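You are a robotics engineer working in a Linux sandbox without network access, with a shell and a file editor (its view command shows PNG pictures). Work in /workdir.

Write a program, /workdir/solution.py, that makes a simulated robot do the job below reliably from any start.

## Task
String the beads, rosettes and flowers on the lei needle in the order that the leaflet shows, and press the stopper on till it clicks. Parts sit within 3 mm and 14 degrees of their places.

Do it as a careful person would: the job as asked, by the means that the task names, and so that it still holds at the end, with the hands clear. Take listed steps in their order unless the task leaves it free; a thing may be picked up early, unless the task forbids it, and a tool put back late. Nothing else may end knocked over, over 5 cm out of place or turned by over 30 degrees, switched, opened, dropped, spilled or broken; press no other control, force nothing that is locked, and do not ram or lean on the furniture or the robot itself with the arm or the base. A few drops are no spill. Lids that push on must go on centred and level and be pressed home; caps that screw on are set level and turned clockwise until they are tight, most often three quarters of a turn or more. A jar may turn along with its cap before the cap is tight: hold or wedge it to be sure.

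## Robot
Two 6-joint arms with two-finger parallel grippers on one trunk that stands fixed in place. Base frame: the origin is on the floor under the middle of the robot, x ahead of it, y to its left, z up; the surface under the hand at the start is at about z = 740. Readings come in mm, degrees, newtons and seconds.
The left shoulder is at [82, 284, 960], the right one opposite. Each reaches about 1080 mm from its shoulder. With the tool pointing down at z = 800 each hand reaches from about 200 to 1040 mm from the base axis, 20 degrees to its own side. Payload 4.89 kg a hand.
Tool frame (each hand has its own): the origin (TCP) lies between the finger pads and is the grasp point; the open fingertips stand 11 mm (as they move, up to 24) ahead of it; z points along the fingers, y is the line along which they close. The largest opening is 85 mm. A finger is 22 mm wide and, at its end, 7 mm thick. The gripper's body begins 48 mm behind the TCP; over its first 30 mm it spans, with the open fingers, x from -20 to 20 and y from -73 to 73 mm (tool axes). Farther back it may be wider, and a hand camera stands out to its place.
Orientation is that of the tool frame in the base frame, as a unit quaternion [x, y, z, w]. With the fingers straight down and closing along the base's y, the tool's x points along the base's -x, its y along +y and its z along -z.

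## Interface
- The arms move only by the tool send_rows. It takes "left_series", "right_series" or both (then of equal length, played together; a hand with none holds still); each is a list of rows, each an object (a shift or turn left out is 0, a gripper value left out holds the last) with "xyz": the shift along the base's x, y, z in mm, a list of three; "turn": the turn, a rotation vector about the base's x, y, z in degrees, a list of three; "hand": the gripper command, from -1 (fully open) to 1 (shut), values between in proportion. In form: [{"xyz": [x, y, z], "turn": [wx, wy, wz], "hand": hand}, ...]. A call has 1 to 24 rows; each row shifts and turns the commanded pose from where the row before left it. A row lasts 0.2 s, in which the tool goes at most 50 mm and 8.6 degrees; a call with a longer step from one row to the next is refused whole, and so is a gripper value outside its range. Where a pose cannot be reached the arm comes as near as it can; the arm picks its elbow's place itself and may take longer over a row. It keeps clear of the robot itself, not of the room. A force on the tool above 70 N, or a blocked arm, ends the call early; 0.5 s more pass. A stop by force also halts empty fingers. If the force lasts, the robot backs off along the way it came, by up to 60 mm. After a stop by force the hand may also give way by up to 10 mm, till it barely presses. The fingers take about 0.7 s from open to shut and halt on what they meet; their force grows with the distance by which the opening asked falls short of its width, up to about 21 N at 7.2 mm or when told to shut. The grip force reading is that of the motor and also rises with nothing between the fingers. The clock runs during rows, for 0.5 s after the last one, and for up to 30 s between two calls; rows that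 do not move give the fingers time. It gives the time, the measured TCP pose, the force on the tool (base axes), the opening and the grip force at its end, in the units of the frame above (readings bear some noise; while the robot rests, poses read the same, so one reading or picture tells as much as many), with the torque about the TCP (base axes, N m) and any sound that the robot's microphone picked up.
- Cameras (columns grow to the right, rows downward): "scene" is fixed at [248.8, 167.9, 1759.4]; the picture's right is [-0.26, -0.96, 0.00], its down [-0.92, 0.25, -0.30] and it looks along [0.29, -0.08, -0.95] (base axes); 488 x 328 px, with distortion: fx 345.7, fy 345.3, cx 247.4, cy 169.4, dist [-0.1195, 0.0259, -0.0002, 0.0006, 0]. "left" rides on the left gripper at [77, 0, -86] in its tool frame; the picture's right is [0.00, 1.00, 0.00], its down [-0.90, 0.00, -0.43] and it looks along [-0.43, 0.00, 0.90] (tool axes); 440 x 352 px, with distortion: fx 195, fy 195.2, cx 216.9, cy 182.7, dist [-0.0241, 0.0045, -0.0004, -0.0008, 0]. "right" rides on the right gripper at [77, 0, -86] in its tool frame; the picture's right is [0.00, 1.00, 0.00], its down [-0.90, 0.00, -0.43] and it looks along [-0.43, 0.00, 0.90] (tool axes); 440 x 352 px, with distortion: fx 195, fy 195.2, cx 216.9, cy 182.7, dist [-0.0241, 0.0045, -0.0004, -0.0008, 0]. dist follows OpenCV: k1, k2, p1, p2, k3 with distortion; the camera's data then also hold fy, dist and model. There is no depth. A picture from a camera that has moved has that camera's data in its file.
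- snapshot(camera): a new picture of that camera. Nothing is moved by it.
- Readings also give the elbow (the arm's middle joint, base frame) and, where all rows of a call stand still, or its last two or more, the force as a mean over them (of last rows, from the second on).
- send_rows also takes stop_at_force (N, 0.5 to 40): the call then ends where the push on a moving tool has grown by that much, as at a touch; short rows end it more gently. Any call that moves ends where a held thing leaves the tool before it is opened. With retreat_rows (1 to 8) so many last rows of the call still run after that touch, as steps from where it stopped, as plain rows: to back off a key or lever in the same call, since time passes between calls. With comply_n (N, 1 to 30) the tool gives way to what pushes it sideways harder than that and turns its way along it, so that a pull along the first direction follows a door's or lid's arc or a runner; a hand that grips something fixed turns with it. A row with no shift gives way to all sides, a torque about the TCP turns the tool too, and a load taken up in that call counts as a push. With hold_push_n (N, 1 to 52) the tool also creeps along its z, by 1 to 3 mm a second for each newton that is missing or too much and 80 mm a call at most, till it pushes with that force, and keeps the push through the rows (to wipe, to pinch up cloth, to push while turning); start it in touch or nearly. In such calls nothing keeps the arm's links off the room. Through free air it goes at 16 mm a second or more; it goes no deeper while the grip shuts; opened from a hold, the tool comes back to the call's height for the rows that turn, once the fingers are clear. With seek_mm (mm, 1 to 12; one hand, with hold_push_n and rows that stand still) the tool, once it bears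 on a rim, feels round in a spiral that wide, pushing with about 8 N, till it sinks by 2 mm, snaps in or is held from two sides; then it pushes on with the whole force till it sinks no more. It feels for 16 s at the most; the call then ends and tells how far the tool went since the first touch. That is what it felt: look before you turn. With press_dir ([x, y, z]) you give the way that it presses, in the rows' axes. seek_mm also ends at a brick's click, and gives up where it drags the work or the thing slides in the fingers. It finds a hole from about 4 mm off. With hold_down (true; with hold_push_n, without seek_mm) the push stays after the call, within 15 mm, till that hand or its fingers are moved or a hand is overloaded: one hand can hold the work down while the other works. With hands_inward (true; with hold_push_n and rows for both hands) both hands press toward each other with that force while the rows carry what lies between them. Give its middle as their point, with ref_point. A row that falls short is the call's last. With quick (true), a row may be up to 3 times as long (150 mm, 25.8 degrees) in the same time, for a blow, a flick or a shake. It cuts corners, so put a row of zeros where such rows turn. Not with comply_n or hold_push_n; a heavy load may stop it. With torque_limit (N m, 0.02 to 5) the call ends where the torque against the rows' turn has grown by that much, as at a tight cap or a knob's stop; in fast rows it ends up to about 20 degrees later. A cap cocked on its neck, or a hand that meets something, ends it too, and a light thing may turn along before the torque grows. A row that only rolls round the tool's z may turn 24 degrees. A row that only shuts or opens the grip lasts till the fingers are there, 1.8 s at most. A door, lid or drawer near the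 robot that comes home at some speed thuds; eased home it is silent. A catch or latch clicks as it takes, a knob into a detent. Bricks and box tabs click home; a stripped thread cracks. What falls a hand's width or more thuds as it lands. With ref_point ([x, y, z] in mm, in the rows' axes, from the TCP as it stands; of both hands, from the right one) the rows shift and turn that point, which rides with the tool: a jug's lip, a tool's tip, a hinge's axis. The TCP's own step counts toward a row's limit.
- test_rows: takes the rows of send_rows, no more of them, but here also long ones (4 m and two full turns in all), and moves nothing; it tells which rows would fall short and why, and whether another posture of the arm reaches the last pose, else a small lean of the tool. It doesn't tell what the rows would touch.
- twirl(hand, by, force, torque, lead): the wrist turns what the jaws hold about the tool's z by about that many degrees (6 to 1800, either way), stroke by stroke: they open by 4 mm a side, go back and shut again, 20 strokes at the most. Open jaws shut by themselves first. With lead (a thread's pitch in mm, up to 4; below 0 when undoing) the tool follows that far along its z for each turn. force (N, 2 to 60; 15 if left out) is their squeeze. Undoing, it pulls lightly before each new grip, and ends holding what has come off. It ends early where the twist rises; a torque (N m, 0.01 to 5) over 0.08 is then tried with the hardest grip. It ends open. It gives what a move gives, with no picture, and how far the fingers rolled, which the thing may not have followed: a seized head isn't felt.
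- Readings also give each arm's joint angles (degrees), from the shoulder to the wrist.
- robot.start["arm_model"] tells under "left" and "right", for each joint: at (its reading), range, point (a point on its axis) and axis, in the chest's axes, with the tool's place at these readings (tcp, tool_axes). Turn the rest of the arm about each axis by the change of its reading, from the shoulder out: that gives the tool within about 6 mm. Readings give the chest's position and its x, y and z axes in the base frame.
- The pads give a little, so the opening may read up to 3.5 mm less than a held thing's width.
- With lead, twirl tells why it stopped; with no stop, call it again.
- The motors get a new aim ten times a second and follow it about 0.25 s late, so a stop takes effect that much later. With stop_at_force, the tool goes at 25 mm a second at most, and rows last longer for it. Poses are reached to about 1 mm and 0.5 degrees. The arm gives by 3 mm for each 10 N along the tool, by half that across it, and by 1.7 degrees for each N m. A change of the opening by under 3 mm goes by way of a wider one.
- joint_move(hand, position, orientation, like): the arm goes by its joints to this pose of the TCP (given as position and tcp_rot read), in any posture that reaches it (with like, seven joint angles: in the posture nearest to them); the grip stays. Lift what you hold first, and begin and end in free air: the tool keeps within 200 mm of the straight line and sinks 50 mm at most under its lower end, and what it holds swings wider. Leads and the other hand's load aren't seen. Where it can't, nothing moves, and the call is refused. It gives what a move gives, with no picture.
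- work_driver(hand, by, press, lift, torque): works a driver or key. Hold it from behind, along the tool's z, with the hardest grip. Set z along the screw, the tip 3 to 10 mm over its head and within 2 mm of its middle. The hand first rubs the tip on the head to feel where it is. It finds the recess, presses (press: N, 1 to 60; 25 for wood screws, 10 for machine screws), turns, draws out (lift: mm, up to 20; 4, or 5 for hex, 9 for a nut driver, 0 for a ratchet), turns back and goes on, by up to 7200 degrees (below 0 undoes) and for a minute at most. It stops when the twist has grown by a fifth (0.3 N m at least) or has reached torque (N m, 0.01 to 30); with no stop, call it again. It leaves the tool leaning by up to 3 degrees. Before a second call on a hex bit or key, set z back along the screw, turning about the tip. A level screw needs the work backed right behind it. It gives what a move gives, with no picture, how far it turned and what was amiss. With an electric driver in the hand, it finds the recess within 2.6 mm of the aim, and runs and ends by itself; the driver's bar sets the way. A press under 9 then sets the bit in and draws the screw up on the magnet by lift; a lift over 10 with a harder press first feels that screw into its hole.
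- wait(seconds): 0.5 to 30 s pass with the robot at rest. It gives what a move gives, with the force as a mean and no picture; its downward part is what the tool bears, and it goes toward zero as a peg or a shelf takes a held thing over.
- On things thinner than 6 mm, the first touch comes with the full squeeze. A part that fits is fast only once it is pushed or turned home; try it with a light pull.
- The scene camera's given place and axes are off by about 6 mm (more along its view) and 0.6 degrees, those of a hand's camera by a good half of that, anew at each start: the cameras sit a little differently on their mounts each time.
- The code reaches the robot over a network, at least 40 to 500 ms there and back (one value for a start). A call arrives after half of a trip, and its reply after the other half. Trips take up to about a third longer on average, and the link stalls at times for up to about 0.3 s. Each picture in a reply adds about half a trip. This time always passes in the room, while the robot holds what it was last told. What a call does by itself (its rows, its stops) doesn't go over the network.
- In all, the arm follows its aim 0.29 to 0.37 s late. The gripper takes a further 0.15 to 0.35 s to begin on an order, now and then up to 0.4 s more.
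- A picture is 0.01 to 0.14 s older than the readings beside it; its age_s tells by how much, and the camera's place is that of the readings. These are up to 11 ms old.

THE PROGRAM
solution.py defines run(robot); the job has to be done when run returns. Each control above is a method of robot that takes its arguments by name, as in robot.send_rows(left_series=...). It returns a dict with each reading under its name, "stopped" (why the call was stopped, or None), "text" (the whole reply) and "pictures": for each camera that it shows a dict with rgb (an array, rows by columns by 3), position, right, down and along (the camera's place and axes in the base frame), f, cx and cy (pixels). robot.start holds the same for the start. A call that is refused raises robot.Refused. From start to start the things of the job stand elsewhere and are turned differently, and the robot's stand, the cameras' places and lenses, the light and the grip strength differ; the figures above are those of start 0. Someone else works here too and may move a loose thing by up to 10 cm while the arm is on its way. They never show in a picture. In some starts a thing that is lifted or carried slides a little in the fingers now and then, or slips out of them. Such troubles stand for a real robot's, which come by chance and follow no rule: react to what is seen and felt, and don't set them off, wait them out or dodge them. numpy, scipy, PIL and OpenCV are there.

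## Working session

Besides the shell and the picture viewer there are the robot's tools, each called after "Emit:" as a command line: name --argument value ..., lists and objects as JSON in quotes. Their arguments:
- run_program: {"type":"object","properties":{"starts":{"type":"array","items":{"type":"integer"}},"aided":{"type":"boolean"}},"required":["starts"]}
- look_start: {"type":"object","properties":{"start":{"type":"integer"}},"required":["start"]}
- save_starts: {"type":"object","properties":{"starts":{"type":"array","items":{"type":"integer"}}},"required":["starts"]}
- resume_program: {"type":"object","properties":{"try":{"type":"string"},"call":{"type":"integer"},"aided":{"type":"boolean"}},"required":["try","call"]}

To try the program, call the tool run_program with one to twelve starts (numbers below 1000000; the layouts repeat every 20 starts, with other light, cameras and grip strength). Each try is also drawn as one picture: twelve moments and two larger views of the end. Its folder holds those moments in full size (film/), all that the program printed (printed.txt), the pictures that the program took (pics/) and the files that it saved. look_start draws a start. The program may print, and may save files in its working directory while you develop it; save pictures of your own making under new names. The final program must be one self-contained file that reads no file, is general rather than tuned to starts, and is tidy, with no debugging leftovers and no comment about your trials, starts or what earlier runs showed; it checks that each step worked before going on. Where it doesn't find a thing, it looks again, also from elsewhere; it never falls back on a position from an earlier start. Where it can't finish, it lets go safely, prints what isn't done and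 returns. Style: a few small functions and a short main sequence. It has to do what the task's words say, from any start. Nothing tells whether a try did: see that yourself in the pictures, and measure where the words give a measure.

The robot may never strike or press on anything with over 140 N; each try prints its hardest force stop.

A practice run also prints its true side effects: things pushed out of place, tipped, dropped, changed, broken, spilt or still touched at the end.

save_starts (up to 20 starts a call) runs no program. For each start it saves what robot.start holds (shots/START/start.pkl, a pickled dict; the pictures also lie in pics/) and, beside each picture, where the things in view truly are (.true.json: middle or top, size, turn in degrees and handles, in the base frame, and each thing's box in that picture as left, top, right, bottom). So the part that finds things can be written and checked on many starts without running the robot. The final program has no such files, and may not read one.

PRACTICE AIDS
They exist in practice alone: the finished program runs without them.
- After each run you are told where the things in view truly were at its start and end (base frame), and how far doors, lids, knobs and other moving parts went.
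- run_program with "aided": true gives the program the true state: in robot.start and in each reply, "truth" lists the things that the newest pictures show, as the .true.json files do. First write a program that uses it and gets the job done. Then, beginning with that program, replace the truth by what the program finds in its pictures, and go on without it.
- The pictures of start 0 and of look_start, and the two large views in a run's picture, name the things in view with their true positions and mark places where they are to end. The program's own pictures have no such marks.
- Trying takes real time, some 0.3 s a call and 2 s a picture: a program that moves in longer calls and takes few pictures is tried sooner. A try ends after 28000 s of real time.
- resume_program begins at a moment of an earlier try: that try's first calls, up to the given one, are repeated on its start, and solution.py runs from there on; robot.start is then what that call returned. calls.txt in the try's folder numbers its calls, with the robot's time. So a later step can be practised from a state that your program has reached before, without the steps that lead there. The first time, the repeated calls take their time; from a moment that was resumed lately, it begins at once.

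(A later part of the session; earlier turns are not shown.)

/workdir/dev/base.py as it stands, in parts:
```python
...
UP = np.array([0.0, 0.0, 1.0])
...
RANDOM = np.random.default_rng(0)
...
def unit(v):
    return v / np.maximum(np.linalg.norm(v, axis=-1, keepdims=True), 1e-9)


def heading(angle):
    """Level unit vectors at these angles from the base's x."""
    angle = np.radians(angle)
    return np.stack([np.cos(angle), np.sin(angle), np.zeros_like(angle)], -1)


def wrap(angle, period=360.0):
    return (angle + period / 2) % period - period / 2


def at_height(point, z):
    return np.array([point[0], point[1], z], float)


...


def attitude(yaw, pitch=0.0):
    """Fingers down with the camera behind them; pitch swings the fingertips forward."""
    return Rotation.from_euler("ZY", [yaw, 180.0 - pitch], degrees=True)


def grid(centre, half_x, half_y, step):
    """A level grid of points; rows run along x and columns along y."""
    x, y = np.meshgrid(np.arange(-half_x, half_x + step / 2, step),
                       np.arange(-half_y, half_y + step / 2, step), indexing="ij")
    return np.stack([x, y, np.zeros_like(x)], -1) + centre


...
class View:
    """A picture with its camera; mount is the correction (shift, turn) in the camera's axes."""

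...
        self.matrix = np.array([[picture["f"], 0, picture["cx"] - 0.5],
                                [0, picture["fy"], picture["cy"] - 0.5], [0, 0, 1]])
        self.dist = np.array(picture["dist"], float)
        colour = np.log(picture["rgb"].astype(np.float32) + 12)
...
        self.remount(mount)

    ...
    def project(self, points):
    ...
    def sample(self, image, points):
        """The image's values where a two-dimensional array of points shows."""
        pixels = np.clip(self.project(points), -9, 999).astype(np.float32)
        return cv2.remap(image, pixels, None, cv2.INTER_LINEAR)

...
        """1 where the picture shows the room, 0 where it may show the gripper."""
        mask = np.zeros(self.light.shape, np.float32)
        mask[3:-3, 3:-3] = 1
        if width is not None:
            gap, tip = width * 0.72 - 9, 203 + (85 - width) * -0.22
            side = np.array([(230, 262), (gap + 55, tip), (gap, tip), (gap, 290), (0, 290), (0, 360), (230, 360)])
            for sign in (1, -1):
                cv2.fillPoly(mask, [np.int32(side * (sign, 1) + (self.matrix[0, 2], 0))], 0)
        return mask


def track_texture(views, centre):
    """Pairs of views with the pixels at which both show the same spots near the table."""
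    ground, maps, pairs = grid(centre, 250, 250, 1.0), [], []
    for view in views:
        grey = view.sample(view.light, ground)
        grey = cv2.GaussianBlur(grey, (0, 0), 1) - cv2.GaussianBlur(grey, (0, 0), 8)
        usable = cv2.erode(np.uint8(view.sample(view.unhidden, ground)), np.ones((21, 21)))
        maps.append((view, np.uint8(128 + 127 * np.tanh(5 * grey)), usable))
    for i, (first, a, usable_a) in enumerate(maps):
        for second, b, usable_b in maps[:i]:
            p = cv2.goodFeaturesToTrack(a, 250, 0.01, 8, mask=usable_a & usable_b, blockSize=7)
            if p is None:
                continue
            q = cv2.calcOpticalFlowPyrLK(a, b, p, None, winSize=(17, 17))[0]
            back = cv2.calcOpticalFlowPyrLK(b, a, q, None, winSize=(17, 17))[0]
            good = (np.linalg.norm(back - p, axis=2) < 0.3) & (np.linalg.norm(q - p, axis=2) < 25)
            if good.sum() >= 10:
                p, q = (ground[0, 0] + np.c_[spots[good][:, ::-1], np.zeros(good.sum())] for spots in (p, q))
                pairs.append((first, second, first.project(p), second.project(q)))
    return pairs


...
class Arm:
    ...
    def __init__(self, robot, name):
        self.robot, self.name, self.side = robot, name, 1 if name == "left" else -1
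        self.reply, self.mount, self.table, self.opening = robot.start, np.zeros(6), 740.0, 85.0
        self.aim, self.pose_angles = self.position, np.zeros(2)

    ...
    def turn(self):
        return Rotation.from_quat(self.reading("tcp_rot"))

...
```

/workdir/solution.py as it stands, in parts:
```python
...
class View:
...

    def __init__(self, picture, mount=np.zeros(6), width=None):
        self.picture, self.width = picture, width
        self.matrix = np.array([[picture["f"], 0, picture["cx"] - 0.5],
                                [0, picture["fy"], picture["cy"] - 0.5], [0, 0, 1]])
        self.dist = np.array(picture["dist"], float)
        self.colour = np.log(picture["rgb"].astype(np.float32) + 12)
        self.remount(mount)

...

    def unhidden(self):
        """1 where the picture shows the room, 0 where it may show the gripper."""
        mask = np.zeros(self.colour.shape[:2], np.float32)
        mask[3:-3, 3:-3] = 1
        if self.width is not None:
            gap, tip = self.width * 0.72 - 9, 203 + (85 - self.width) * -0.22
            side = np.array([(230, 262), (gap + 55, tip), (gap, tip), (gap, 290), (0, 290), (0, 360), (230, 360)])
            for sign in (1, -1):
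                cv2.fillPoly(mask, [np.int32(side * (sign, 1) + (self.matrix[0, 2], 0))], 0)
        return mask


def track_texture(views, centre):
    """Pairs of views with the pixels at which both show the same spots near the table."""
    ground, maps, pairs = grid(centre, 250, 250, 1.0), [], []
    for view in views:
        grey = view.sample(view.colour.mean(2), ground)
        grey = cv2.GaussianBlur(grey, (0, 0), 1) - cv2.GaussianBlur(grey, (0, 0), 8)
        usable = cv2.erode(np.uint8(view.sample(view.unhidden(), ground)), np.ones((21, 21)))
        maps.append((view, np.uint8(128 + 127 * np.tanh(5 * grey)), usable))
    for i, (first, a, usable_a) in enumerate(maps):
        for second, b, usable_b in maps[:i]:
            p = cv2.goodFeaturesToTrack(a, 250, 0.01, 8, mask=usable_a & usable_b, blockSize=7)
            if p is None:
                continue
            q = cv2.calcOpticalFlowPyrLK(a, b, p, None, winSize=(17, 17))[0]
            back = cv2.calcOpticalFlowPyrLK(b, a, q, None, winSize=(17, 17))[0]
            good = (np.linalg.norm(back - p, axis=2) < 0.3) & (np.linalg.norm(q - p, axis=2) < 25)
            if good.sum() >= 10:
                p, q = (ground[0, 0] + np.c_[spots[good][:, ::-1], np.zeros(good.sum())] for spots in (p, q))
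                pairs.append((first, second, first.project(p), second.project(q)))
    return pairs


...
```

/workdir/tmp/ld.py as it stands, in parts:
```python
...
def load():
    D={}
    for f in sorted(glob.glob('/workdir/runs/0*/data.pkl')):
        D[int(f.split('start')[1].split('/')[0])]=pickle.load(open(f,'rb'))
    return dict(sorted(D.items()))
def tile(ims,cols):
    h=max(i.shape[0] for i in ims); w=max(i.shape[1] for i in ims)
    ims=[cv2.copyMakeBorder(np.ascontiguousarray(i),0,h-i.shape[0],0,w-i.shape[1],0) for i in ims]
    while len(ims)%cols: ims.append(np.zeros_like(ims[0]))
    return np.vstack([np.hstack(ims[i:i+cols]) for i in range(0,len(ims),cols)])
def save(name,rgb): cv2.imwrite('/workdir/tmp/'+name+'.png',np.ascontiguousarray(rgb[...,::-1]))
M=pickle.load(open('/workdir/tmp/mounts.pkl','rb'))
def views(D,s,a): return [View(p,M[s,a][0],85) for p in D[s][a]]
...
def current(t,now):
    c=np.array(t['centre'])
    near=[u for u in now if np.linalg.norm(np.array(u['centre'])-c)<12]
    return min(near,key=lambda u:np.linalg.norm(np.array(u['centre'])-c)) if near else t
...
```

View /workdir/tmp/o.png

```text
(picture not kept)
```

```bash
cd /workdir
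cat > dev/see.py <<'E'


# ---------------------------------------------------------------- the things of the job

def circle(radius, count=24):
    return radius * heading(np.arange(count) * 360.0 / count)


def rectangle(half_x, half_y):
    corners = np.array([(1, -1, 0), (1, 1, 0), (-1, 1, 0), (-1, -1, 0)]) * (half_x, half_y, 0)
    return np.concatenate([np.linspace(a, b, 12, endpoint=False) for a, b in zip(corners, np.roll(corners, -1, 0))])


def flower_outline():
    half = np.array([(6.2, 6.2, 0), (9, 8.1, 0), (12, 8.6, 0), (15, 7.7, 0), (18, 5.2, 0), (21.5, 0, 0)])
    petal = np.vstack([half * (1, -1, 1), half[-2:0:-1]])
    return np.vstack([about_z(angle).apply(petal) for angle in (0, 90, 180, 270)])


@dataclass(frozen=True, eq=False)
class Kind:
    """What a thing looks like: a plate with an outline, or a round body with a profile."""
    name: str
    hue: tuple  # log(red / green) and log(blue / green), beside the grey boards
    radius: float  # of the patch that has this hue
    height: float
    outline: np.ndarray = None
    profile: np.ndarray = None  # (radius, height) pairs
    width: float = 0.0  # in the grip
    pale: float = 0.0  # how much being brighter than its ground tells
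    bore: bool = True


BEAD = np.array([(np.sqrt(81 - z * z), z) for z in np.linspace(-7, 7, 15)])
GLASS = Kind("glass bead", (-0.42, -0.06), 8, 14, profile=BEAD, width=17.2)
PEARL = Kind("pearl bead", (0.05, -0.10), 8, 14, profile=BEAD, width=17.2, pale=0.3)
STOPPER = Kind("stopper", (0.20, -1.15), 8, 20, width=16.2, bore=False,
               profile=np.array([(8, -10), (8, 2.5), (7.1, 6.3), (5.1, 10)]))
ROSETTE = Kind("rosette", (0.07, 0.70), 7, 6, circle(7.4), width=41.2)
PURPLE = Kind("purple flower", (0.45, 0.49), 17, 5, flower_outline(), width=32.6)
BLUE = Kind("blue flower", (-0.32, 0.17), 17, 5, flower_outline(), width=32.6)
PINK = Kind("pink flower", (0.52, 0.15), 17, 5, flower_outline(), width=32.6)
DISC = Kind("needle stand", (-0.39, -0.09), 42, 14, circle(42, 72), bore=False)
FELT = Kind("board", (0.0, 0.0), 120, 0, rectangle(121, 123), bore=False)
PAPER = Kind("leaflet", (0.05, -0.10), 150, 0, rectangle(148.5, 210), pale=0.3, bore=False)


@dataclass
class Thing:
    kind: Kind
    centre: np.ndarray
    turn: Rotation = field(default_factory=Rotation.identity)
    score: float = 0.0

    @property
    def axis(self):
        return self.turn.apply(UP)


def likeness(view, kind):
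    """A picture that is the brighter, the more a pixel looks like this kind of thing."""
    if kind not in view.maps:
        unlike = np.linalg.norm(view.hue - np.float32(view.cast + kind.hue), axis=2)
        view.maps[kind] = kind.pale * view.light - unlike
    return view.maps[kind]


def median_over(views, ground, picture_of):
    """The median of what the views show at these points; NaN where none shows them."""
    stack = np.sort([np.where(view.sample(view.unhidden, ground) > 0.99, picture_of(view), np.nan)
                     for view in views], axis=0)
    middle = np.maximum(np.isfinite(stack).sum(0) - 1, 0) // 2
    return np.take_along_axis(stack, middle[None], 0)[0]


def spots(views, kind, ground):
    """Places on the ground grid where a patch of this kind's hue and size stands out, best first."""
    step = ground[1, 0, 0] - ground[0, 0, 0]
    size = kind.radius / step
    blur = lambda image: cv2.GaussianBlur(image, (0, 0), 0.35 * min(size, 9))
    shifts = np.int32(np.round(circle(size + min(size, 14 / step) * 0.8, 8)[:, :2]))

    def standing_out(view):
        like = blur(view.sample(likeness(view, kind), ground))
        around = np.sort([np.roll(like, shift, (0, 1)) for shift in shifts], axis=0)[-3:].mean(0)
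        hue = cv2.GaussianBlur(view.sample(view.hue, ground), (0, 0), 0.35 * size)
        off = np.linalg.norm(hue - np.float32(view.cast + kind.hue), axis=2)
        return (like - around) * np.exp(-(off / (0.1 + 0.3 * np.linalg.norm(kind.hue))) ** 2)

    score = np.nan_to_num(median_over(views, ground, standing_out))
    peaks = (score >= cv2.dilate(score, np.ones((int(3 * size) | 1,) * 2))) & (score > 0.01)
    return [Thing(kind, ground[i, j].copy(), score=score[i, j])
            for i, j in sorted(np.argwhere(peaks), key=lambda at: -score[tuple(at)])]
E
python - <<'E'
import re
s=open('dev/base.py').read()
s=s.replace('''def attitude(yaw''','''def about_z(angle):
    return Rotation.from_euler("z", angle, degrees=True)


def attitude(yaw''')
s=s.replace('''    def __init__(self, picture, mount=np.zeros(6), width=None):
        self.picture, self.width = picture, width
''','''    def __init__(self, picture, mount=np.zeros(6), width=None, cast=np.zeros(2)):
        self.picture, self.cast, self.maps = picture, cast, {}
''')
s=s.replace('''        self.colour = np.log(picture["rgb"].astype(np.float32) + 12)
''','''        colour = np.log(picture["rgb"].astype(np.float32) + 12)
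        self.light, self.hue = colour.mean(2), colour[..., ::2] - colour[..., 1:2]
        self.unhidden = self.beside_gripper(width)
''')
s=s.replace('''    def unhidden(self):''','''    def beside_gripper(self, width):''').replace('self.colour.shape[:2], np.float32','self.light.shape, np.float32').replace('self.width','width')
s=s.replace('view.colour.mean(2)','view.light').replace('view.unhidden()','view.unhidden')
open('dev/base.py','w').write(s)
E
cat > build.sh <<'E'
#!/bin/sh
cd /workdir; cat dev/base.py dev/see.py > dev/lib.py
[ -f dev/act.py ] && cat dev/act.py >> dev/lib.py
[ "$1" = lib ] || cat dev/lib.py $1 > solution.py
E
chmod +x build.sh; ./build.sh lib; sed -i 's/from base import \*/from lib import */' tmp/ld.py
cat >> tmp/ld.py <<'E'
import time,warnings; warnings.simplefilter('ignore')
def cast_of(VV,c):
    g=grid(c,100,100,5)
    return np.array([np.nanmedian(median_over(VV,g,lambda v:v.sample(v.hue,g)[...,k])) for k in (0,1)])
def survey(D,s):
    out={}
    for a,side in (('left',1),('right',-1)):
        VV=views(D,s,a); c=cast_of(VV,D[s]['S']+[10,side*203,10])
        for v in VV: v.cast=c
        out[a]=VV
    return out
def kind_of(t,S):
    n=t['name']; c=t['centre']
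    if 'flower' in n: return [PINK,PURPLE,BLUE,PURPLE][int((c[0]>S[0]+10)*2+(c[1]-S[1]<-228))]
    return {'glass bead':GLASS,'pearl bead':PEARL,'needle stopper':STOPPER,'ribbon rosette':ROSETTE}.get(n)
E
cd tmp; cat > a.py <<'E'
from ld import *
D=load()
for s,d in D.items():
    S=d['S']; W=survey(D,s); VV=W['left']+W['right']; t0=time.time(); line=''
    for kind,z in ((GLASS,12),(PEARL,12),(STOPPER,14),(ROSETTE,24),(PURPLE,23),(BLUE,23),(PINK,23),(DISC,17)):
        T=[np.array(t['centre']) for t in d['truth'] if kind_of(t,S) is kind] or [S]
        sp=spots(VV,kind,grid(S+[0,0,z],260,480,2))
        good=[p for p in sp if min(np.linalg.norm((p.centre-c)[:2]) for c in T)<12]
        bad=[p for p in sp if not any(p is g for g in good)]
        line+=f"|{kind.name[:3]} {len(good)}/{len(T)} {min([p.score for p in good]+[9]):.2f}"+(f" x{bad[0].score:.2f}@{(bad[0].centre-S)[0]:.0f},{(bad[0].centre-S)[1]:.0f}" if bad else '')
    print(s,line,round(time.time()-t0,1))
E
python a.py
```

```text
20 |gla 3/3 0.27 x0.03@202,-50|pea 2/2 0.16 x0.07@172,-174|sto 1/1 0.67|ros 4/4 0.22 x0.02@224,-56|pur 2/2 0.55 x0.08@-40,-186|blu 1/1 0.28|pin 1/1 0.44 x0.03@-40,-272|nee 0/1 9.00 x0.17@198,-54 7.5
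22 |gla 3/3 0.08 x0.01@200,42|pea 2/2 0.14 x0.07@176,44|sto 1/1 0.55|ros 4/4 0.26 x0.01@222,-86|pur 2/2 0.55 x0.17@226,-86|blu 1/1 0.29 x0.02@92,86|pin 1/1 0.44 x0.04@224,-86|nee 0/1 9.00 x0.19@196,-88 6.5
23 |gla 3/3 0.07 x0.02@196,-84|pea 2/2 0.16 x0.06@170,-80|sto 1/1 0.65 x0.06@2,-8|ros 4/4 0.21 x0.01@238,-60|pur 2/2 0.56 x0.13@214,-216|blu 1/1 0.29|pin 1/1 0.42 x0.05@214,-216|nee 0/1 9.00 x0.17@192,-204 6.7
24 |gla 3/3 0.31 x0.03@238,-26|pea 2/2 0.10 x0.04@214,-146|sto 1/1 0.46 x0.03@0,10|ros 4/4 0.25|pur 2/2 0.54 x0.06@-40,-186|blu 1/1 0.29 x0.01@26,-10|pin 1/1 0.32 x0.04@-40,-270|nee 0/1 9.00 x0.05@-12,-24 6.7
25 |gla 3/3 0.06 x0.03@208,60|pea 2/2 0.15 x0.07@180,56|sto 1/1 0.50|ros 4/4 0.22 x0.01@232,-68|pur 2/2 0.54 x0.10@232,-68|blu 1/1 0.28 x0.01@200,158|pin 1/1 0.43 x0.04@-42,-268|nee 0/1 9.00 x0.19@204,-70 7.0
27 |gla 3/3 0.11 x0.03@216,-62|pea 2/2 0.20 x0.05@186,-60|sto 1/1 0.40|ros 4/4 0.25|pur 2/2 0.56 x0.06@-40,-186|blu 1/1 0.29 x0.03@102,124|pin 1/1 0.44 x0.04@-40,-270|nee 0/1 9.00 x0.15@206,-60 6.6
28 |gla 3/3 0.07 x0.03@210,36|pea 2/2 0.14 x0.07@182,-94|sto 1/1 0.58 x0.02@2,0|ros 4/4 0.17|pur 2/2 0.56 x0.17@232,-100|blu 1/1 0.29 x0.01@198,44|pin 1/1 0.45 x0.04@230,-100|nee 0/1 9.00 x0.15@206,-104 6.7
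29 |gla 3/3 0.09 x0.03@-106,-60|pea 2/2 0.15 x0.05@252,-128|sto 1/1 0.59|ros 4/4 0.22|pur 2/2 0.55 x0.07@-40,-186|blu 1/1 0.29 x0.01@24,10|pin 1/1 0.45 x0.03@-40,-272|nee 0/1 9.00 x0.10@216,-118 7.0
31 |gla 3/3 0.09 x0.02@222,-78|pea 2/2 0.08 x0.08@258,-78|sto 1/1 0.57|ros 4/4 0.21|pur 2/2 0.55 x0.08@-40,-186|blu 1/1 0.29 x0.01@24,-10|pin 1/1 0.44 x0.03@-40,-270|nee 0/1 9.00 x0.13@206,-186 6.9
32 |gla 3/3 0.11 x0.03@-106,-54|pea 2/2 0.17 x0.06@186,56|sto 1/1 0.48 x0.01@-56,-110|ros 4/4 0.27 x0.01@246,-68|pur 2/2 0.53 x0.07@-40,-184|blu 1/1 0.27|pin 1/1 0.42 x0.03@-42,-270|nee 0/1 9.00 x0.11@220,-62 7.1
34 |gla 3/3 0.30 x0.03@242,-36|pea 2/2 0.14 x0.06@252,76|sto 1/1 0.59|ros 4/4 0.23|pur 2/2 0.56 x0.07@-40,-186|blu 1/1 0.29 x0.02@116,164|pin 1/1 0.45 x0.03@-40,-270|nee 0/1 9.00 x0.04@6,-20 6.7
36 |gla 3/3 0.24 x0.03@214,72|pea 2/2 0.14 x0.08@254,72|sto 1/1 0.53|ros 4/4 0.22|pur 2/2 0.56 x0.08@-40,-186|blu 1/1 0.29 x0.01@118,216|pin 1/1 0.44 x0.03@-40,-270|nee 0/1 9.00 x0.16@206,-58 5.9
39 |gla 3/3 0.22 x0.03@206,-154|pea 2/2 0.20 x0.05@180,-268|sto 1/1 0.72|ros 4/4 0.26 x0.02@246,-134|pur 2/2 0.56 x0.14@226,-274|blu 1/1 0.29 x0.02@62,96|pin 1/1 0.45 x0.08@232,-276|nee 0/1 9.00 x0.15@200,-150 6.2
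```

```bash
cd /workdir; python - <<'E'
s=open('dev/see.py').read()
i=s.index('def spots(')
s=s[:i]+'''def spots(views, kind, ground):
    """Places on the ground grid where a patch of this kind's hue and size stands out, best first."""
    step = ground[1, 0, 0] - ground[0, 0, 0]
    size, margin = kind.radius / step, min(kind.radius, 11) / step
    shifts = np.int32(np.round(circle(size + 0.8 * margin, 8)[:, :2]))

    def standing_out(view):
        like = view.sample(likeness(view, kind), ground)
        inside, beside = (cv2.GaussianBlur(like, (0, 0), 0.35 * s) for s in (size, margin))
        around = np.sort([np.roll(beside, shift, (0, 1)) for shift in shifts], axis=0)[-3:].mean(0)
        hue = cv2.GaussianBlur(view.sample(view.hue, ground), (0, 0), 0.35 * size)
        off = np.linalg.norm(hue - np.float32(view.cast + kind.hue), axis=2)
        return (inside - around) * np.exp(-(off / (0.1 + 0.3 * np.linalg.norm(kind.hue))) ** 2)

    score = np.nan_to_num(median_over(views, ground, standing_out))
    peaks = (score >= cv2.dilate(score, np.ones((int(3 * size) | 1,) * 2))) & (score > 0.01)
    return [Thing(kind, ground[i, j].copy(), score=score[i, j])
            for i, j in sorted(np.argwhere(peaks), key=lambda at: -score[tuple(at)])]


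def silhouette(kind, centres, turns, eye):
    """Points, outward normals and weights along the edge seen from the eye, for many poses."""
    axes, centres = turns[:, None, :, 2], centres[:, None]
    if kind.outline is not None:
        side = np.roll(kind.outline, -1, 0) - kind.outline
        points = centres + (kind.outline + side / 2) @ turns.transpose(0, 2, 1)
        normals = unit(np.cross(side, UP)) @ turns.transpose(0, 2, 1)
        near = np.sign(np.sum(normals * (eye - points), 2, keepdims=True))
        return points - near * axes * kind.height / 2, normals, np.linalg.norm(side, axis=1)[None]
    sight = unit(centres.mean((0, 1)) - eye)
    across = unit(np.cross(sight, (0, 1, 0.01)))
    ways = circle(1.0, 20)[:, :2] @ np.array([across, np.cross(sight, across)])
    along = np.sum(ways * axes, 2, keepdims=True)
    radius, height = kind.profile.T
    outermost = np.argmax(radius * np.sqrt(np.maximum(1 - along ** 2, 0)) + height * along, 2)[..., None]
    corners = centres + radius[outermost] * unit(ways - along * axes) + height[outermost] * axes
    side = np.roll(corners, -1, 1) - corners
    normals = np.tile(unit(ways + np.roll(ways, -1, 0)), (2, 1))
    weights = np.tile(np.linalg.norm(np.cross(side, sight), axis=2), 2)
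    return np.concatenate([corners + 0.25 * side, corners + 0.75 * side], 1), normals, weights


def contrast(view, picture, inner, outer, soft):
    step = view.sample(picture, inner) - view.sample(picture, outer)
    return step / (np.abs(step) + soft)


def agreement(view, kind, centres, turns, reach):
    """How well each pose explains the view: by its edge, its dark bore and a rosette's blue loops."""
    points, normals, weights = silhouette(kind, centres, turns, view.eye)
    edge = contrast(view, likeness(view, kind), points - reach * normals, points + reach * normals, 0.06 + 0.1 * np.linalg.norm(kind.hue))
    score = np.sum(edge * weights, 1) / np.sum(weights, 1)
    place = lambda local: centres[:, None] + local @ turns.transpose(0, 2, 1)
    if kind.bore:
        facing = np.sum(turns[:, :, 2] * unit(view.eye - centres), 1)
        mouth = np.sign(facing)[:, None, None] * turns[:, None, :, 2] * (kind.height / 2 - 0.5)
        dark = contrast(view, view.light, place(circle(4.0, 10)) + mouth, place(circle(1.3, 10)) + mouth, 0.25)
        score += 0.6 * np.clip(2 * np.abs(facing) - 0.4, 0, 1) * (dark.mean(1) - 0.15)
    if kind is ROSETTE:
        loop = np.array([(17, 3.8, 0), (22, 3.5, 0), (26, 0, 0), (22, -3.5, 0), (17, -3.8, 0)])
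        loops = np.vstack([about_z(angle).apply(loop) for angle in (-36, 0, 36, 144, 180, 216)])
        score += contrast(view, likeness(view, kind), place(loops), place(about_z(90).apply(loops)), 0.2).mean(1)
    return score


def fit(views, guess, shift, turn, finest=0.7):
    """The pose that best explains the views, sought within about this shift and turn of the guess."""
    centres, turns = guess.centre[None], Rotation.concatenate([guess.turn])
    for scale in 0.72 ** np.arange(15):
        parents = RANDOM.integers(len(centres), size=500 if scale > 0.5 else 200)
        noise = RANDOM.normal(size=(2, len(parents), 3)) * scale * 0.6
        centres = centres[parents] + noise[0] * shift
        turns = Rotation.from_rotvec(noise[1] * turn, degrees=True) * turns[parents]
        reach = np.clip(0.7 * scale * np.max(shift), finest, 0.5 * guess.kind.radius)
        scores = np.array([agreement(view, guess.kind, centres, turns.as_matrix(), reach) for view in views])
        best = np.argsort(-scores.sum(0))[:len(parents) // 10]
        centres, turns = centres[best], turns[best]
    return Thing(guess.kind, centres[0], turns[0], scores[:, best[0]])
'''
open('dev/see.py','w').write(s)
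E
./build.sh lib; cd tmp; cat > fitall.py <<'E'
from ld import *
D=load(); R={}
def closeviews(D,s,a,pics,W): return [View(p,M[s,a][0],85,W[a][0].cast) for p in pics]
if __name__=='__main__':
  for s,d in D.items():
    S=d['S']; W=survey(D,s)
    for a,t,pics,now in d['close']:
        kind=kind_of(t,S); t=current(t,now); c=np.array(t['centre'])
        VV=closeviews(D,s,a,pics,W)
        if max(np.linalg.norm(v.eye-c) for v in VV)>330: continue
        t0=time.time()
        g=Thing(kind,c+RANDOM.normal(size=3)*(2,2,3))
        f=fit(VV,g,(4,4,5),(120,120,120) if kind.profile is not None else (0,0,120))
        tilt=np.degrees(np.arccos(f.axis[2])); tt=t['tilt']
        if kind.profile is not None:
            if kind is not STOPPER: tilt=min(tilt,180-tilt); tt=min(tt,180-tt)
            e=tilt-tt
        else: e=wrap(f.turn.as_rotvec(degrees=True)[2]-t['yaw'],180 if kind is ROSETTE else 90)
        R.setdefault((kind.name,a),[]).append(np.r_[f.centre-c,e,f.score.min(),f.score.mean()])
        if tt>0 or abs(e)>8 or np.abs(f.centre-c).max()>2: print(s,a,kind.name,f.centre-c,'tilt',tt,round(e),f.axis,f.score,round(time.time()-t0,2))
  for k,v in R.items(): v=np.array(v); print(k,len(v),np.median(v,0),1.48*np.median(np.abs(v-np.median(v,0)),0),v[:,4:].min(0))
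E
python fitall.py
```

```text
20 left glass bead [-1.02  0.27  0.7 ] tilt 90 -4 [ 0.16  0.98 -0.08] [0.71 0.88 0.98 0.69] 0.25
22 left glass bead [-1.6   0.64  0.37] tilt 90 -7 [ 0.96  0.24 -0.12] [0.65 0.69 0.84 0.99] 0.25
22 left pearl bead [ 1.01  7.29 -1.78] tilt 0 57 [ 0.74 -0.41 -0.54] [0. 0. 0. 0.] 0.27
22 right stopper [-0.98 -0.43  2.08] tilt 9 2 [0.19 0.02 0.98] [0.62 0.6  0.6  0.59] 0.2
22 right purple flower [ 0.02 -0.83  3.84] tilt 0 8 [0. 0. 1.] [0.68 0.65] 0.11
22 right blue flower [-1.1  -0.55  5.28] tilt 0 -9 [0. 0. 1.] [0.59 0.58] 0.12
23 left glass bead [-2.22  0.28  0.05] tilt 0 12 [-0.2  -0.06 -0.98] [0.43 0.43 0.5  0.48] 0.28
23 left glass bead [-1.02  1.66 -0.67] tilt 0 8 [-0.13  0.06 -0.99] [0.77 0.75 0.79 0.86] 0.26
23 right pearl bead [-0.84  0.08  1.04] tilt 57 -9 [-0.74  0.01 -0.67] [0.91 0.68 0.64 0.71] 0.19
23 right purple flower [-1.74  0.64  2.45] tilt 0 -1 [0. 0. 1.] [0.96 0.86] 0.08
24 left glass bead [-0.28 -0.95 -0.3 ] tilt 90 -68 [ 0.11  0.36 -0.93] [0.75 0.75 0.91 0.9 ] 0.19
24 right pearl bead [0.   0.96 0.67] tilt 17 -5 [-0.15  0.14  0.98] [1.2  1.11 0.99 1.21] 0.2
25 left glass bead [ 0.98  0.4  -0.94] tilt 25 3 [-0.44 -0.15  0.88] [1.06 1.11 1.12 0.94] 0.19
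25 left glass bead [3.82 1.61 0.74] tilt 0 34 [ 0.53  0.18 -0.83] [0.45 0.52 0.47 0.59] 0.19
27 left glass bead [1.26 0.84 1.48] tilt 0 33 [ 0.55  0.07 -0.83] [0.42 0.66 0.65 0.73] 0.19
27 right pearl bead [ 0.29 -0.89  0.57] tilt 64 2 [-0.92  0.01 -0.4 ] [0.63 0.66 0.61 0.54] 0.19
27 right purple flower [-1.43 -0.71  2.82] tilt 0 1 [0. 0. 1.] [0.83 0.71] 0.08
27 right blue flower [-1.7  -1.    3.14] tilt 0 0 [0. 0. 1.] [0.79 0.65] 0.08
28 left glass bead [-0.96 -0.95 -0.25] tilt 0 25 [-0.24 -0.36 -0.9 ] [0.52 0.54 0.04 0.12] 0.19
28 left glass bead [ 1.44  1.31 -0.78] tilt 57 -14 [-0.62 -0.28 -0.74] [0.94 0.89 0.67 0.7 ] 0.2
29 right glass bead [ 4.71 -2.55  2.78] tilt 0 50 [-0.71  0.28  0.65] [0.53 0.47 0.5  0.55] 0.18
29 right stopper [-0.49  0.54 -2.97] tilt 14 146 [ 0.04  0.34 -0.94] [0.64 0.68 0.73 0.67] 0.15
29 right purple flower [-0.37 -0.25  2.77] tilt 0 1 [0. 0. 1.] [0.97 0.86] 0.09
31 left glass bead [ 0.22 -1.5  -0.97] tilt 43 -1 [-0.04  0.67  0.74] [0.97 0.82 0.69 0.92] 0.19
31 left glass bead [ 0.44 -1.02 -0.44] tilt 0 8 [-0.14  0.01  0.99] [1.08 1.1  1.11 1.08] 0.22
32 left glass bead [-1.09 -0.63 -0.9 ] tilt 0 10 [0.06 0.16 0.99] [0.58 0.59 0.54 0.55] 0.2
32 left rosette [-2.21 -2.58  2.92] tilt 0 -1 [0. 0. 1.] [1.04 1.04] 0.1
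32 right pearl bead [-8.04 -1.93 -0.13] tilt 0 5 [ 0.04 -0.07 -1.  ] [1.29 1.27 1.27 0.07] 0.18
32 right purple flower [-2.14  0.63  2.5 ] tilt 0 -1 [0. 0. 1.] [0.99 0.98] 0.08
34 right stopper [0.   0.48 1.21] tilt 90 2 [ 0.13 -0.99 -0.04] [0.74 0.68 0.72 0.68] 0.2
36 right stopper [-0.73  0.66  1.33] tilt 90 1 [ 0.82 -0.58 -0.01] [ 0.59  0.64  0.65 -0.01] 0.15
36 right purple flower [-0.86  0.98  2.48] tilt 0 1 [0. 0. 1.] [0.94 0.8 ] 0.08
39 left glass bead [-0.2   1.5   1.41] tilt 57 -9 [-0.37 -0.64 -0.67] [0.97 1.01 0.72 0.65] 0.19
39 right stopper [-5.9  12.77  0.06] tilt 0 73 [-0.01 -0.96  0.29] [0.58 0.24 0.74 0.58] 0.14
39 right purple flower [-2.24 -1.3   2.66] tilt 0 0 [0. 0. 1.] [0.81 0.77] 0.08
('glass bead', 'left') 33 [-0.28  0.27 -0.31  4.41  0.94  1.02] [1.06 1.06 0.53 3.7  0.2  0.12] [0.04 0.3 ]
('pearl bead', 'left') 5 [ 0.75 -0.01 -0.17  4.76  1.1   1.12] [0.23 0.61 0.4  1.14 0.1  0.1 ] [0. 0.]
('rosette', 'left') 24 [-0.33  0.48  1.02  0.13  1.3   1.32] [0.99 1.22 0.67 0.73 0.08 0.08] [1.04 1.04]
('pearl bead', 'right') 21 [-0.18 -0.1   0.57  3.9   1.04  1.09] [0.57 0.76 0.32 1.45 0.08 0.06] [0.07 0.61]
('stopper', 'right') 11 [-0.49  0.43  0.42  3.27  0.66  0.71] [0.73 0.57 0.53 1.45 0.07 0.04] [-0.01  0.47]
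('purple flower', 'right') 13 [-0.67 -0.18  2.45  0.13  0.86  0.91] [1.   1.14 0.76 1.72 0.08 0.08] [0.65 0.67]
('blue flower', 'right') 13 [-0.86 -0.13  1.56 -0.43  0.8   0.85] [0.72 0.9  0.56 0.57 0.08 0.07] [0.58 0.58]
('stopper', 'left') 2 [ 0.52  0.64 -0.29  3.74  0.67  0.71] [0.55 0.69 0.32 0.02 0.02 0.01] [0.66 0.7 ]
('glass bead', 'right') 3 [ 0.41 -0.94  0.46  4.23  1.    1.02] [0.52 1.19 0.26 1.21 0.09 0.09] [0.47 0.51]
```

```bash
cd /workdir; python - <<'E'
s=open('dev/see.py').read()
s=s.replace('''        unlike = np.linalg.norm(view.hue - np.float32(view.cast + kind.hue), axis=2)
        view.maps[kind] = kind.pale * view.light - unlike
''','''        hue = np.array(kind.hue)
        eased = np.eye(2) - np.outer(unit(hue), hue) / (0.25 + np.linalg.norm(hue))  # gloss and shade dull a hue
        unlike = np.linalg.norm((view.hue - view.cast - hue) @ eased, axis=2)
        view.maps[kind] = np.float32(kind.pale * view.light - unlike)
''')
s=s.replace("0.06 + 0.1 * np.linalg.norm(kind.hue))","0.08)")
open('dev/see.py','w').write(s)
E
./build.sh lib; cd tmp; python fitall.py | grep -v "flower \["; cat > a.py <<'E'
from ld import *
D=load()
ims=[]
for s in (20,22,32):
    for a,p in D[s]['needle'][:4]: ims.append(cv2.resize(p['rgb'][20:260,100:340],None,fx=1.4,fy=1.4,interpolation=cv2.INTER_CUBIC))
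save('o',tile(ims,4))
E
python a.py
```

```text
20 left glass bead [-0.93  0.16  0.75] tilt 90 -6 [-0.19 -0.98  0.11] [0.62 0.77 0.91 0.6 ] 0.22
22 left glass bead [-1.65  0.56  0.41] tilt 90 -7 [-0.97 -0.23  0.13] [0.56 0.61 0.76 0.9 ] 0.22
22 left pearl bead [ 1.01  7.29 -1.78] tilt 0 57 [ 0.74 -0.41 -0.54] [0. 0. 0. 0.] 0.21
22 right stopper [-1.53 -0.79  1.06] tilt 9 -8 [ 0.01 -0.    1.  ] [0.39 0.37 0.37 0.37] 0.16
23 right pearl bead [-1.    0.07  0.83] tilt 57 -3 [-0.8   0.   -0.59] [0.81 0.65 0.6  0.65] 0.21
24 left glass bead [-0.36 -0.8  -0.26] tilt 90 -67 [-0.13 -0.37  0.92] [0.66 0.67 0.82 0.81] 0.21
24 right pearl bead [0.04 0.96 0.69] tilt 17 -5 [-0.15  0.15  0.98] [1.18 1.07 0.97 1.18] 0.21
25 left glass bead [ 0.94  0.48 -0.88] tilt 25 2 [-0.43 -0.17  0.89] [0.99 1.04 1.05 0.85] 0.21
27 left rosette [-1.4   0.46  2.19] tilt 0 -1 [0. 0. 1.] [0.79 0.88] 0.11
27 left rosette [-1.51 -0.04  4.16] tilt 0 0 [0. 0. 1.] [0.81 0.75] 0.11
27 right pearl bead [ 0.24 -0.85  0.65] tilt 64 2 [-0.92  0.01 -0.4 ] [0.58 0.6  0.54 0.48] 0.21
28 left glass bead [ 1.31  1.14 -0.52] tilt 57 -14 [-0.61 -0.29 -0.74] [0.83 0.77 0.58 0.58] 0.21
29 right stopper [-0.19 -0.27  0.71] tilt 14 6 [-0.02 -0.35  0.94] [0.55 0.56 0.64 0.57] 0.16
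31 left glass bead [ 0.22 -1.21 -0.81] tilt 43 -2 [-0.07  0.65  0.76] [0.96 0.78 0.62 0.91] 0.21
31 left rosette [-0.7  -1.47  2.27] tilt 0 0 [0. 0. 1.] [1.03 0.88] 0.11
32 left rosette [ 1.02  2.76 -2.2 ] tilt 0 -18 [0. 0. 1.] [0.79 0.64] 0.11
32 left rosette [ 0.5   3.12 -1.5 ] tilt 0 17 [0. 0. 1.] [0.58 0.58] 0.11
32 right pearl bead [-8.05 -1.89 -0.01] tilt 0 4 [ 0.05 -0.06 -1.  ] [1.27 1.25 1.26 0.05] 0.22
34 left rosette [-1.2   0.03  2.34] tilt 0 0 [0. 0. 1.] [0.97 0.91] 0.11
34 right stopper [0.14 0.42 0.73] tilt 90 1 [ 0.1  -0.99 -0.02] [0.59 0.49 0.56 0.52] 0.16
36 right stopper [-0.73  0.77  0.89] tilt 90 0 [ 0.81 -0.58  0.  ] [0.41 0.45 0.46 0.  ] 0.17
39 left glass bead [-0.13  1.45  1.4 ] tilt 57 -10 [-0.35 -0.65 -0.68] [0.86 0.91 0.62 0.54] 0.23
39 right stopper [-3.63 11.65 -0.92] tilt 0 99 [ 0.53 -0.83 -0.16] [0.3  0.18 0.34 0.29] 0.17
('glass bead', 'left') 33 [-0.02  0.25 -0.46  3.6   0.85  0.89] [0.73 0.94 0.29 2.21 0.14 0.11] [0.   0.37]
('pearl bead', 'left') 5 [ 0.73 -0.01 -0.17  4.24  1.03  1.07] [0.35 0.58 0.38 0.37 0.14 0.16] [0. 0.]
('rosette', 'left') 24 [-0.28  0.52  1.29 -0.58  0.88  0.93] [1.01 1.23 0.77 0.81 0.05 0.03] [0.58 0.58]
('pearl bead', 'right') 21 [-0.14 -0.14  0.58  3.88  0.99  1.06] [0.57 0.72 0.19 0.84 0.07 0.08] [0.05 0.55]
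('stopper', 'right') 11 [-0.19  0.42  0.41  3.86  0.49  0.53] [0.6  0.68 0.65 3.8  0.08 0.03] [0.   0.28]
('purple flower', 'right') 13 [-0.73 -0.06  2.1   0.45  0.69  0.75] [0.86 1.18 0.74 1.27 0.08 0.07] [0.49 0.5 ]
('blue flower', 'right') 13 [-0.87 -0.12  2.   -0.26  0.64  0.7 ] [0.96 0.97 0.61 0.54 0.08 0.06] [0.45 0.45]
('stopper', 'left') 2 [ 0.42  0.98 -0.35  3.44  0.62  0.65] [0.52 0.17 0.11 0.06 0.16 0.17] [0.51 0.53]
('glass bead', 'right') 3 [ 0.2  -0.56  0.4   3.93  0.89  0.91] [0.42 0.45 0.12 1.92 0.1  0.09] [0.72 0.77]
```

View /workdir/tmp/o.png

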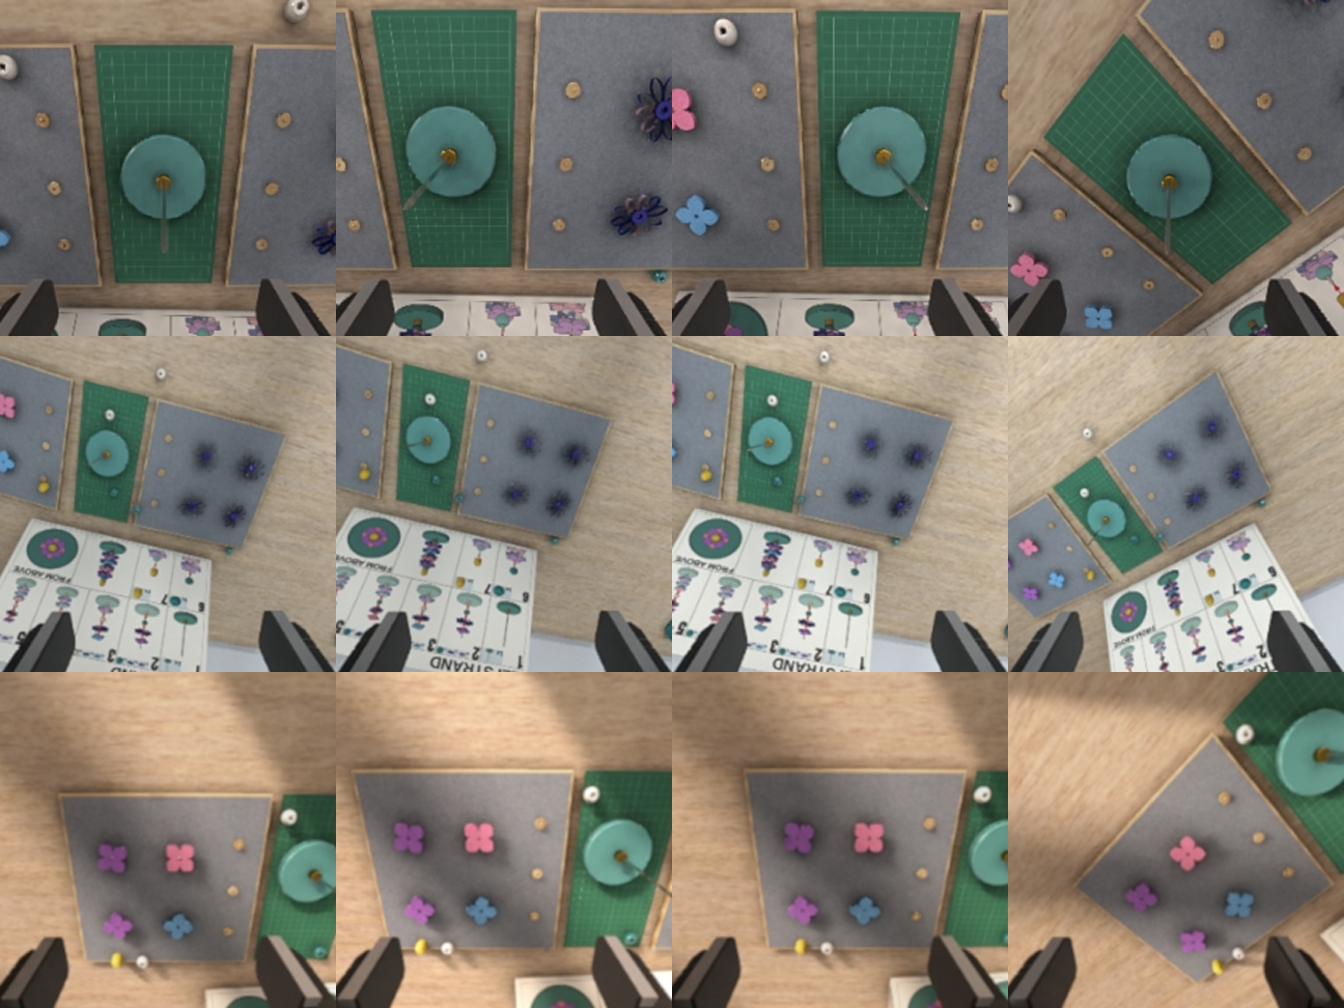

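```bash
cd /workdir/tmp; cat > a.py <<'E'
from ld import *
D=load(); ims=[]
for s,d in D.items():
    if s in (22,32): continue
    S=d['S']; W=survey(D,s)
    for a in ('left','right'):
        VV=[View(p,M[s,b][0],85,W[b][0].cast) for b,p in d['needle'] if b==a]
        f=fit(VV,Thing(DISC,S+[2,-2,10]),(4,4,3),(0,0,0))
        line=f'{s} {a:5s} {f.centre-S} {f.score.min():.2f} |'
        for v in VV:
            g=fit([v],Thing(DISC,f.centre),(2,2,0),(0,0,0)); line+=f' {(g.centre-f.centre)[:2]}'
        print(line)
        for v in VV[:3]:
            e=np.cross(UP,unit(at_height(f.centre-v.eye,0)))
            P=at_height(f.centre,0)+np.linspace(905,775,260)[:,None,None]*UP+np.linspace(-5,5,41)[None,:,None]*e
            im=cv2.remap(v.picture['rgb'],v.project(P).astype(np.float32),None,cv2.INTER_CUBIC); im[::4,20]=(255,0,0); im[:,0]=0; im[18,::3]=(255,0,0); ims.append(im)
save('o',cv2.resize(tile(ims,24),None,fx=1.4,fy=1.4))
E
python a.py
```

```text
20 left  [-1.51 -0.09 12.39] 0.37 | [-0.2   0.07] [0.09 0.68] [-0.01 -0.54] [-0.05  0.23]
20 right [-0.31 -1.08 11.74] 0.38 | [-0.02  0.3 ] [-0.11  0.42] [-0.05 -0.39] [0.13 0.  ]
23 left  [-1.06  2.5  14.55] 0.32 | [-0.09 -0.43] [-0.16  0.42] [-0.17 -1.08] [0.06 0.61]
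23 right [-2.13  0.84 14.  ] 0.36 | [-0.28  0.18] [-0.04  0.64] [ 0.13 -0.36] [ 0.05 -0.34]
24 left  [-0.27 -0.52 12.41] 0.38 | [-0.   -0.17] [0.07 0.45] [ 0.   -0.82] [0.32 0.68]
24 right [-0.25  0.58 11.5 ] 0.41 | [0.2 0.2] [-0.27  0.39] [-0.05 -0.54] [ 0.18 -0.16]
25 left  [ 0.02  0.9  14.13] 0.32 | [-0.62 -0.33] [-0.14  0.44] [ 0.   -1.16] [0.29 0.53]
25 right [-0.8   0.58 11.58] 0.36 | [-0.25  0.13] [0.21 0.41] [ 0.13 -0.25] [-0.28 -0.21]
27 left  [-1.87  0.89 16.57] 0.30 | [-0.43 -0.58] [0.27 0.2 ] [-0.09 -0.77] [-0.19  1.6 ]
27 right [-1.18 -0.21 14.21] 0.31 | [-0.04  0.29] [0.05 0.28] [-0.17 -0.33] [-0.15 -0.27]
28 left  [ 0.52  1.89 10.47] 0.42 | [ 0.   -0.25] [-0.07  0.23] [0.28 0.03] [-0.23 -0.05]
28 right [-1.45  0.6  13.72] 0.36 | [-0.04 -0.04] [-0.03  0.95] [ 0.19 -0.34] [ 0.04 -0.35]
29 left  [-1.66  0.32 13.08] 0.34 | [-0.04 -0.14] [0.08 0.58] [-0.4  -0.78] [0.34 0.73]
29 right [-0.89 -1.14 14.97] 0.34 | [-0.28  0.27] [-0.14  0.9 ] [ 0.02 -0.49] [ 0.17 -0.32]
31 left  [ 0.74 -1.04  9.76] 0.40 | [0.17 0.05] [-0.01 -0.21] [-0.11  0.09] [-0.09  0.2 ]
31 right [-0.34  0.81 11.68] 0.39 | [ 0.15 -0.04] [-0.16  0.2 ] [ 0.   -0.13] [-0.07 -0.2 ]
34 left  [-1.1  -0.19 12.39] 0.39 | [-0.3  -0.08] [-0.33  0.37] [ 0.11 -0.58] [0.24 0.17]
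34 right [-0.31 -0.19 12.91] 0.36 | [-0.03  0.17] [0.11 0.41] [-0.18 -0.46] [-0.04 -0.41]
36 left  [ 0.2  -0.4  13.95] 0.34 | [-0.36 -0.16] [-0.04  0.38] [ 0.08 -0.53] [-0.06  0.45]
36 right [-0.67  0.34 13.09] 0.34 | [-0.31  0.32] [0.06 0.25] [-0.04 -0.12] [ 0.02 -0.28]
39 left  [-1.11  1.25 13.96] 0.34 | [-0.54  0.05] [-0.19  0.47] [ 0.15 -1.04] [0.6  0.53]
39 right [-0.99 -0.44 13.41] 0.32 | [-0.46  0.48] [-0.16  0.24] [ 0.26 -0.35] [-0.07 -0.24]
```

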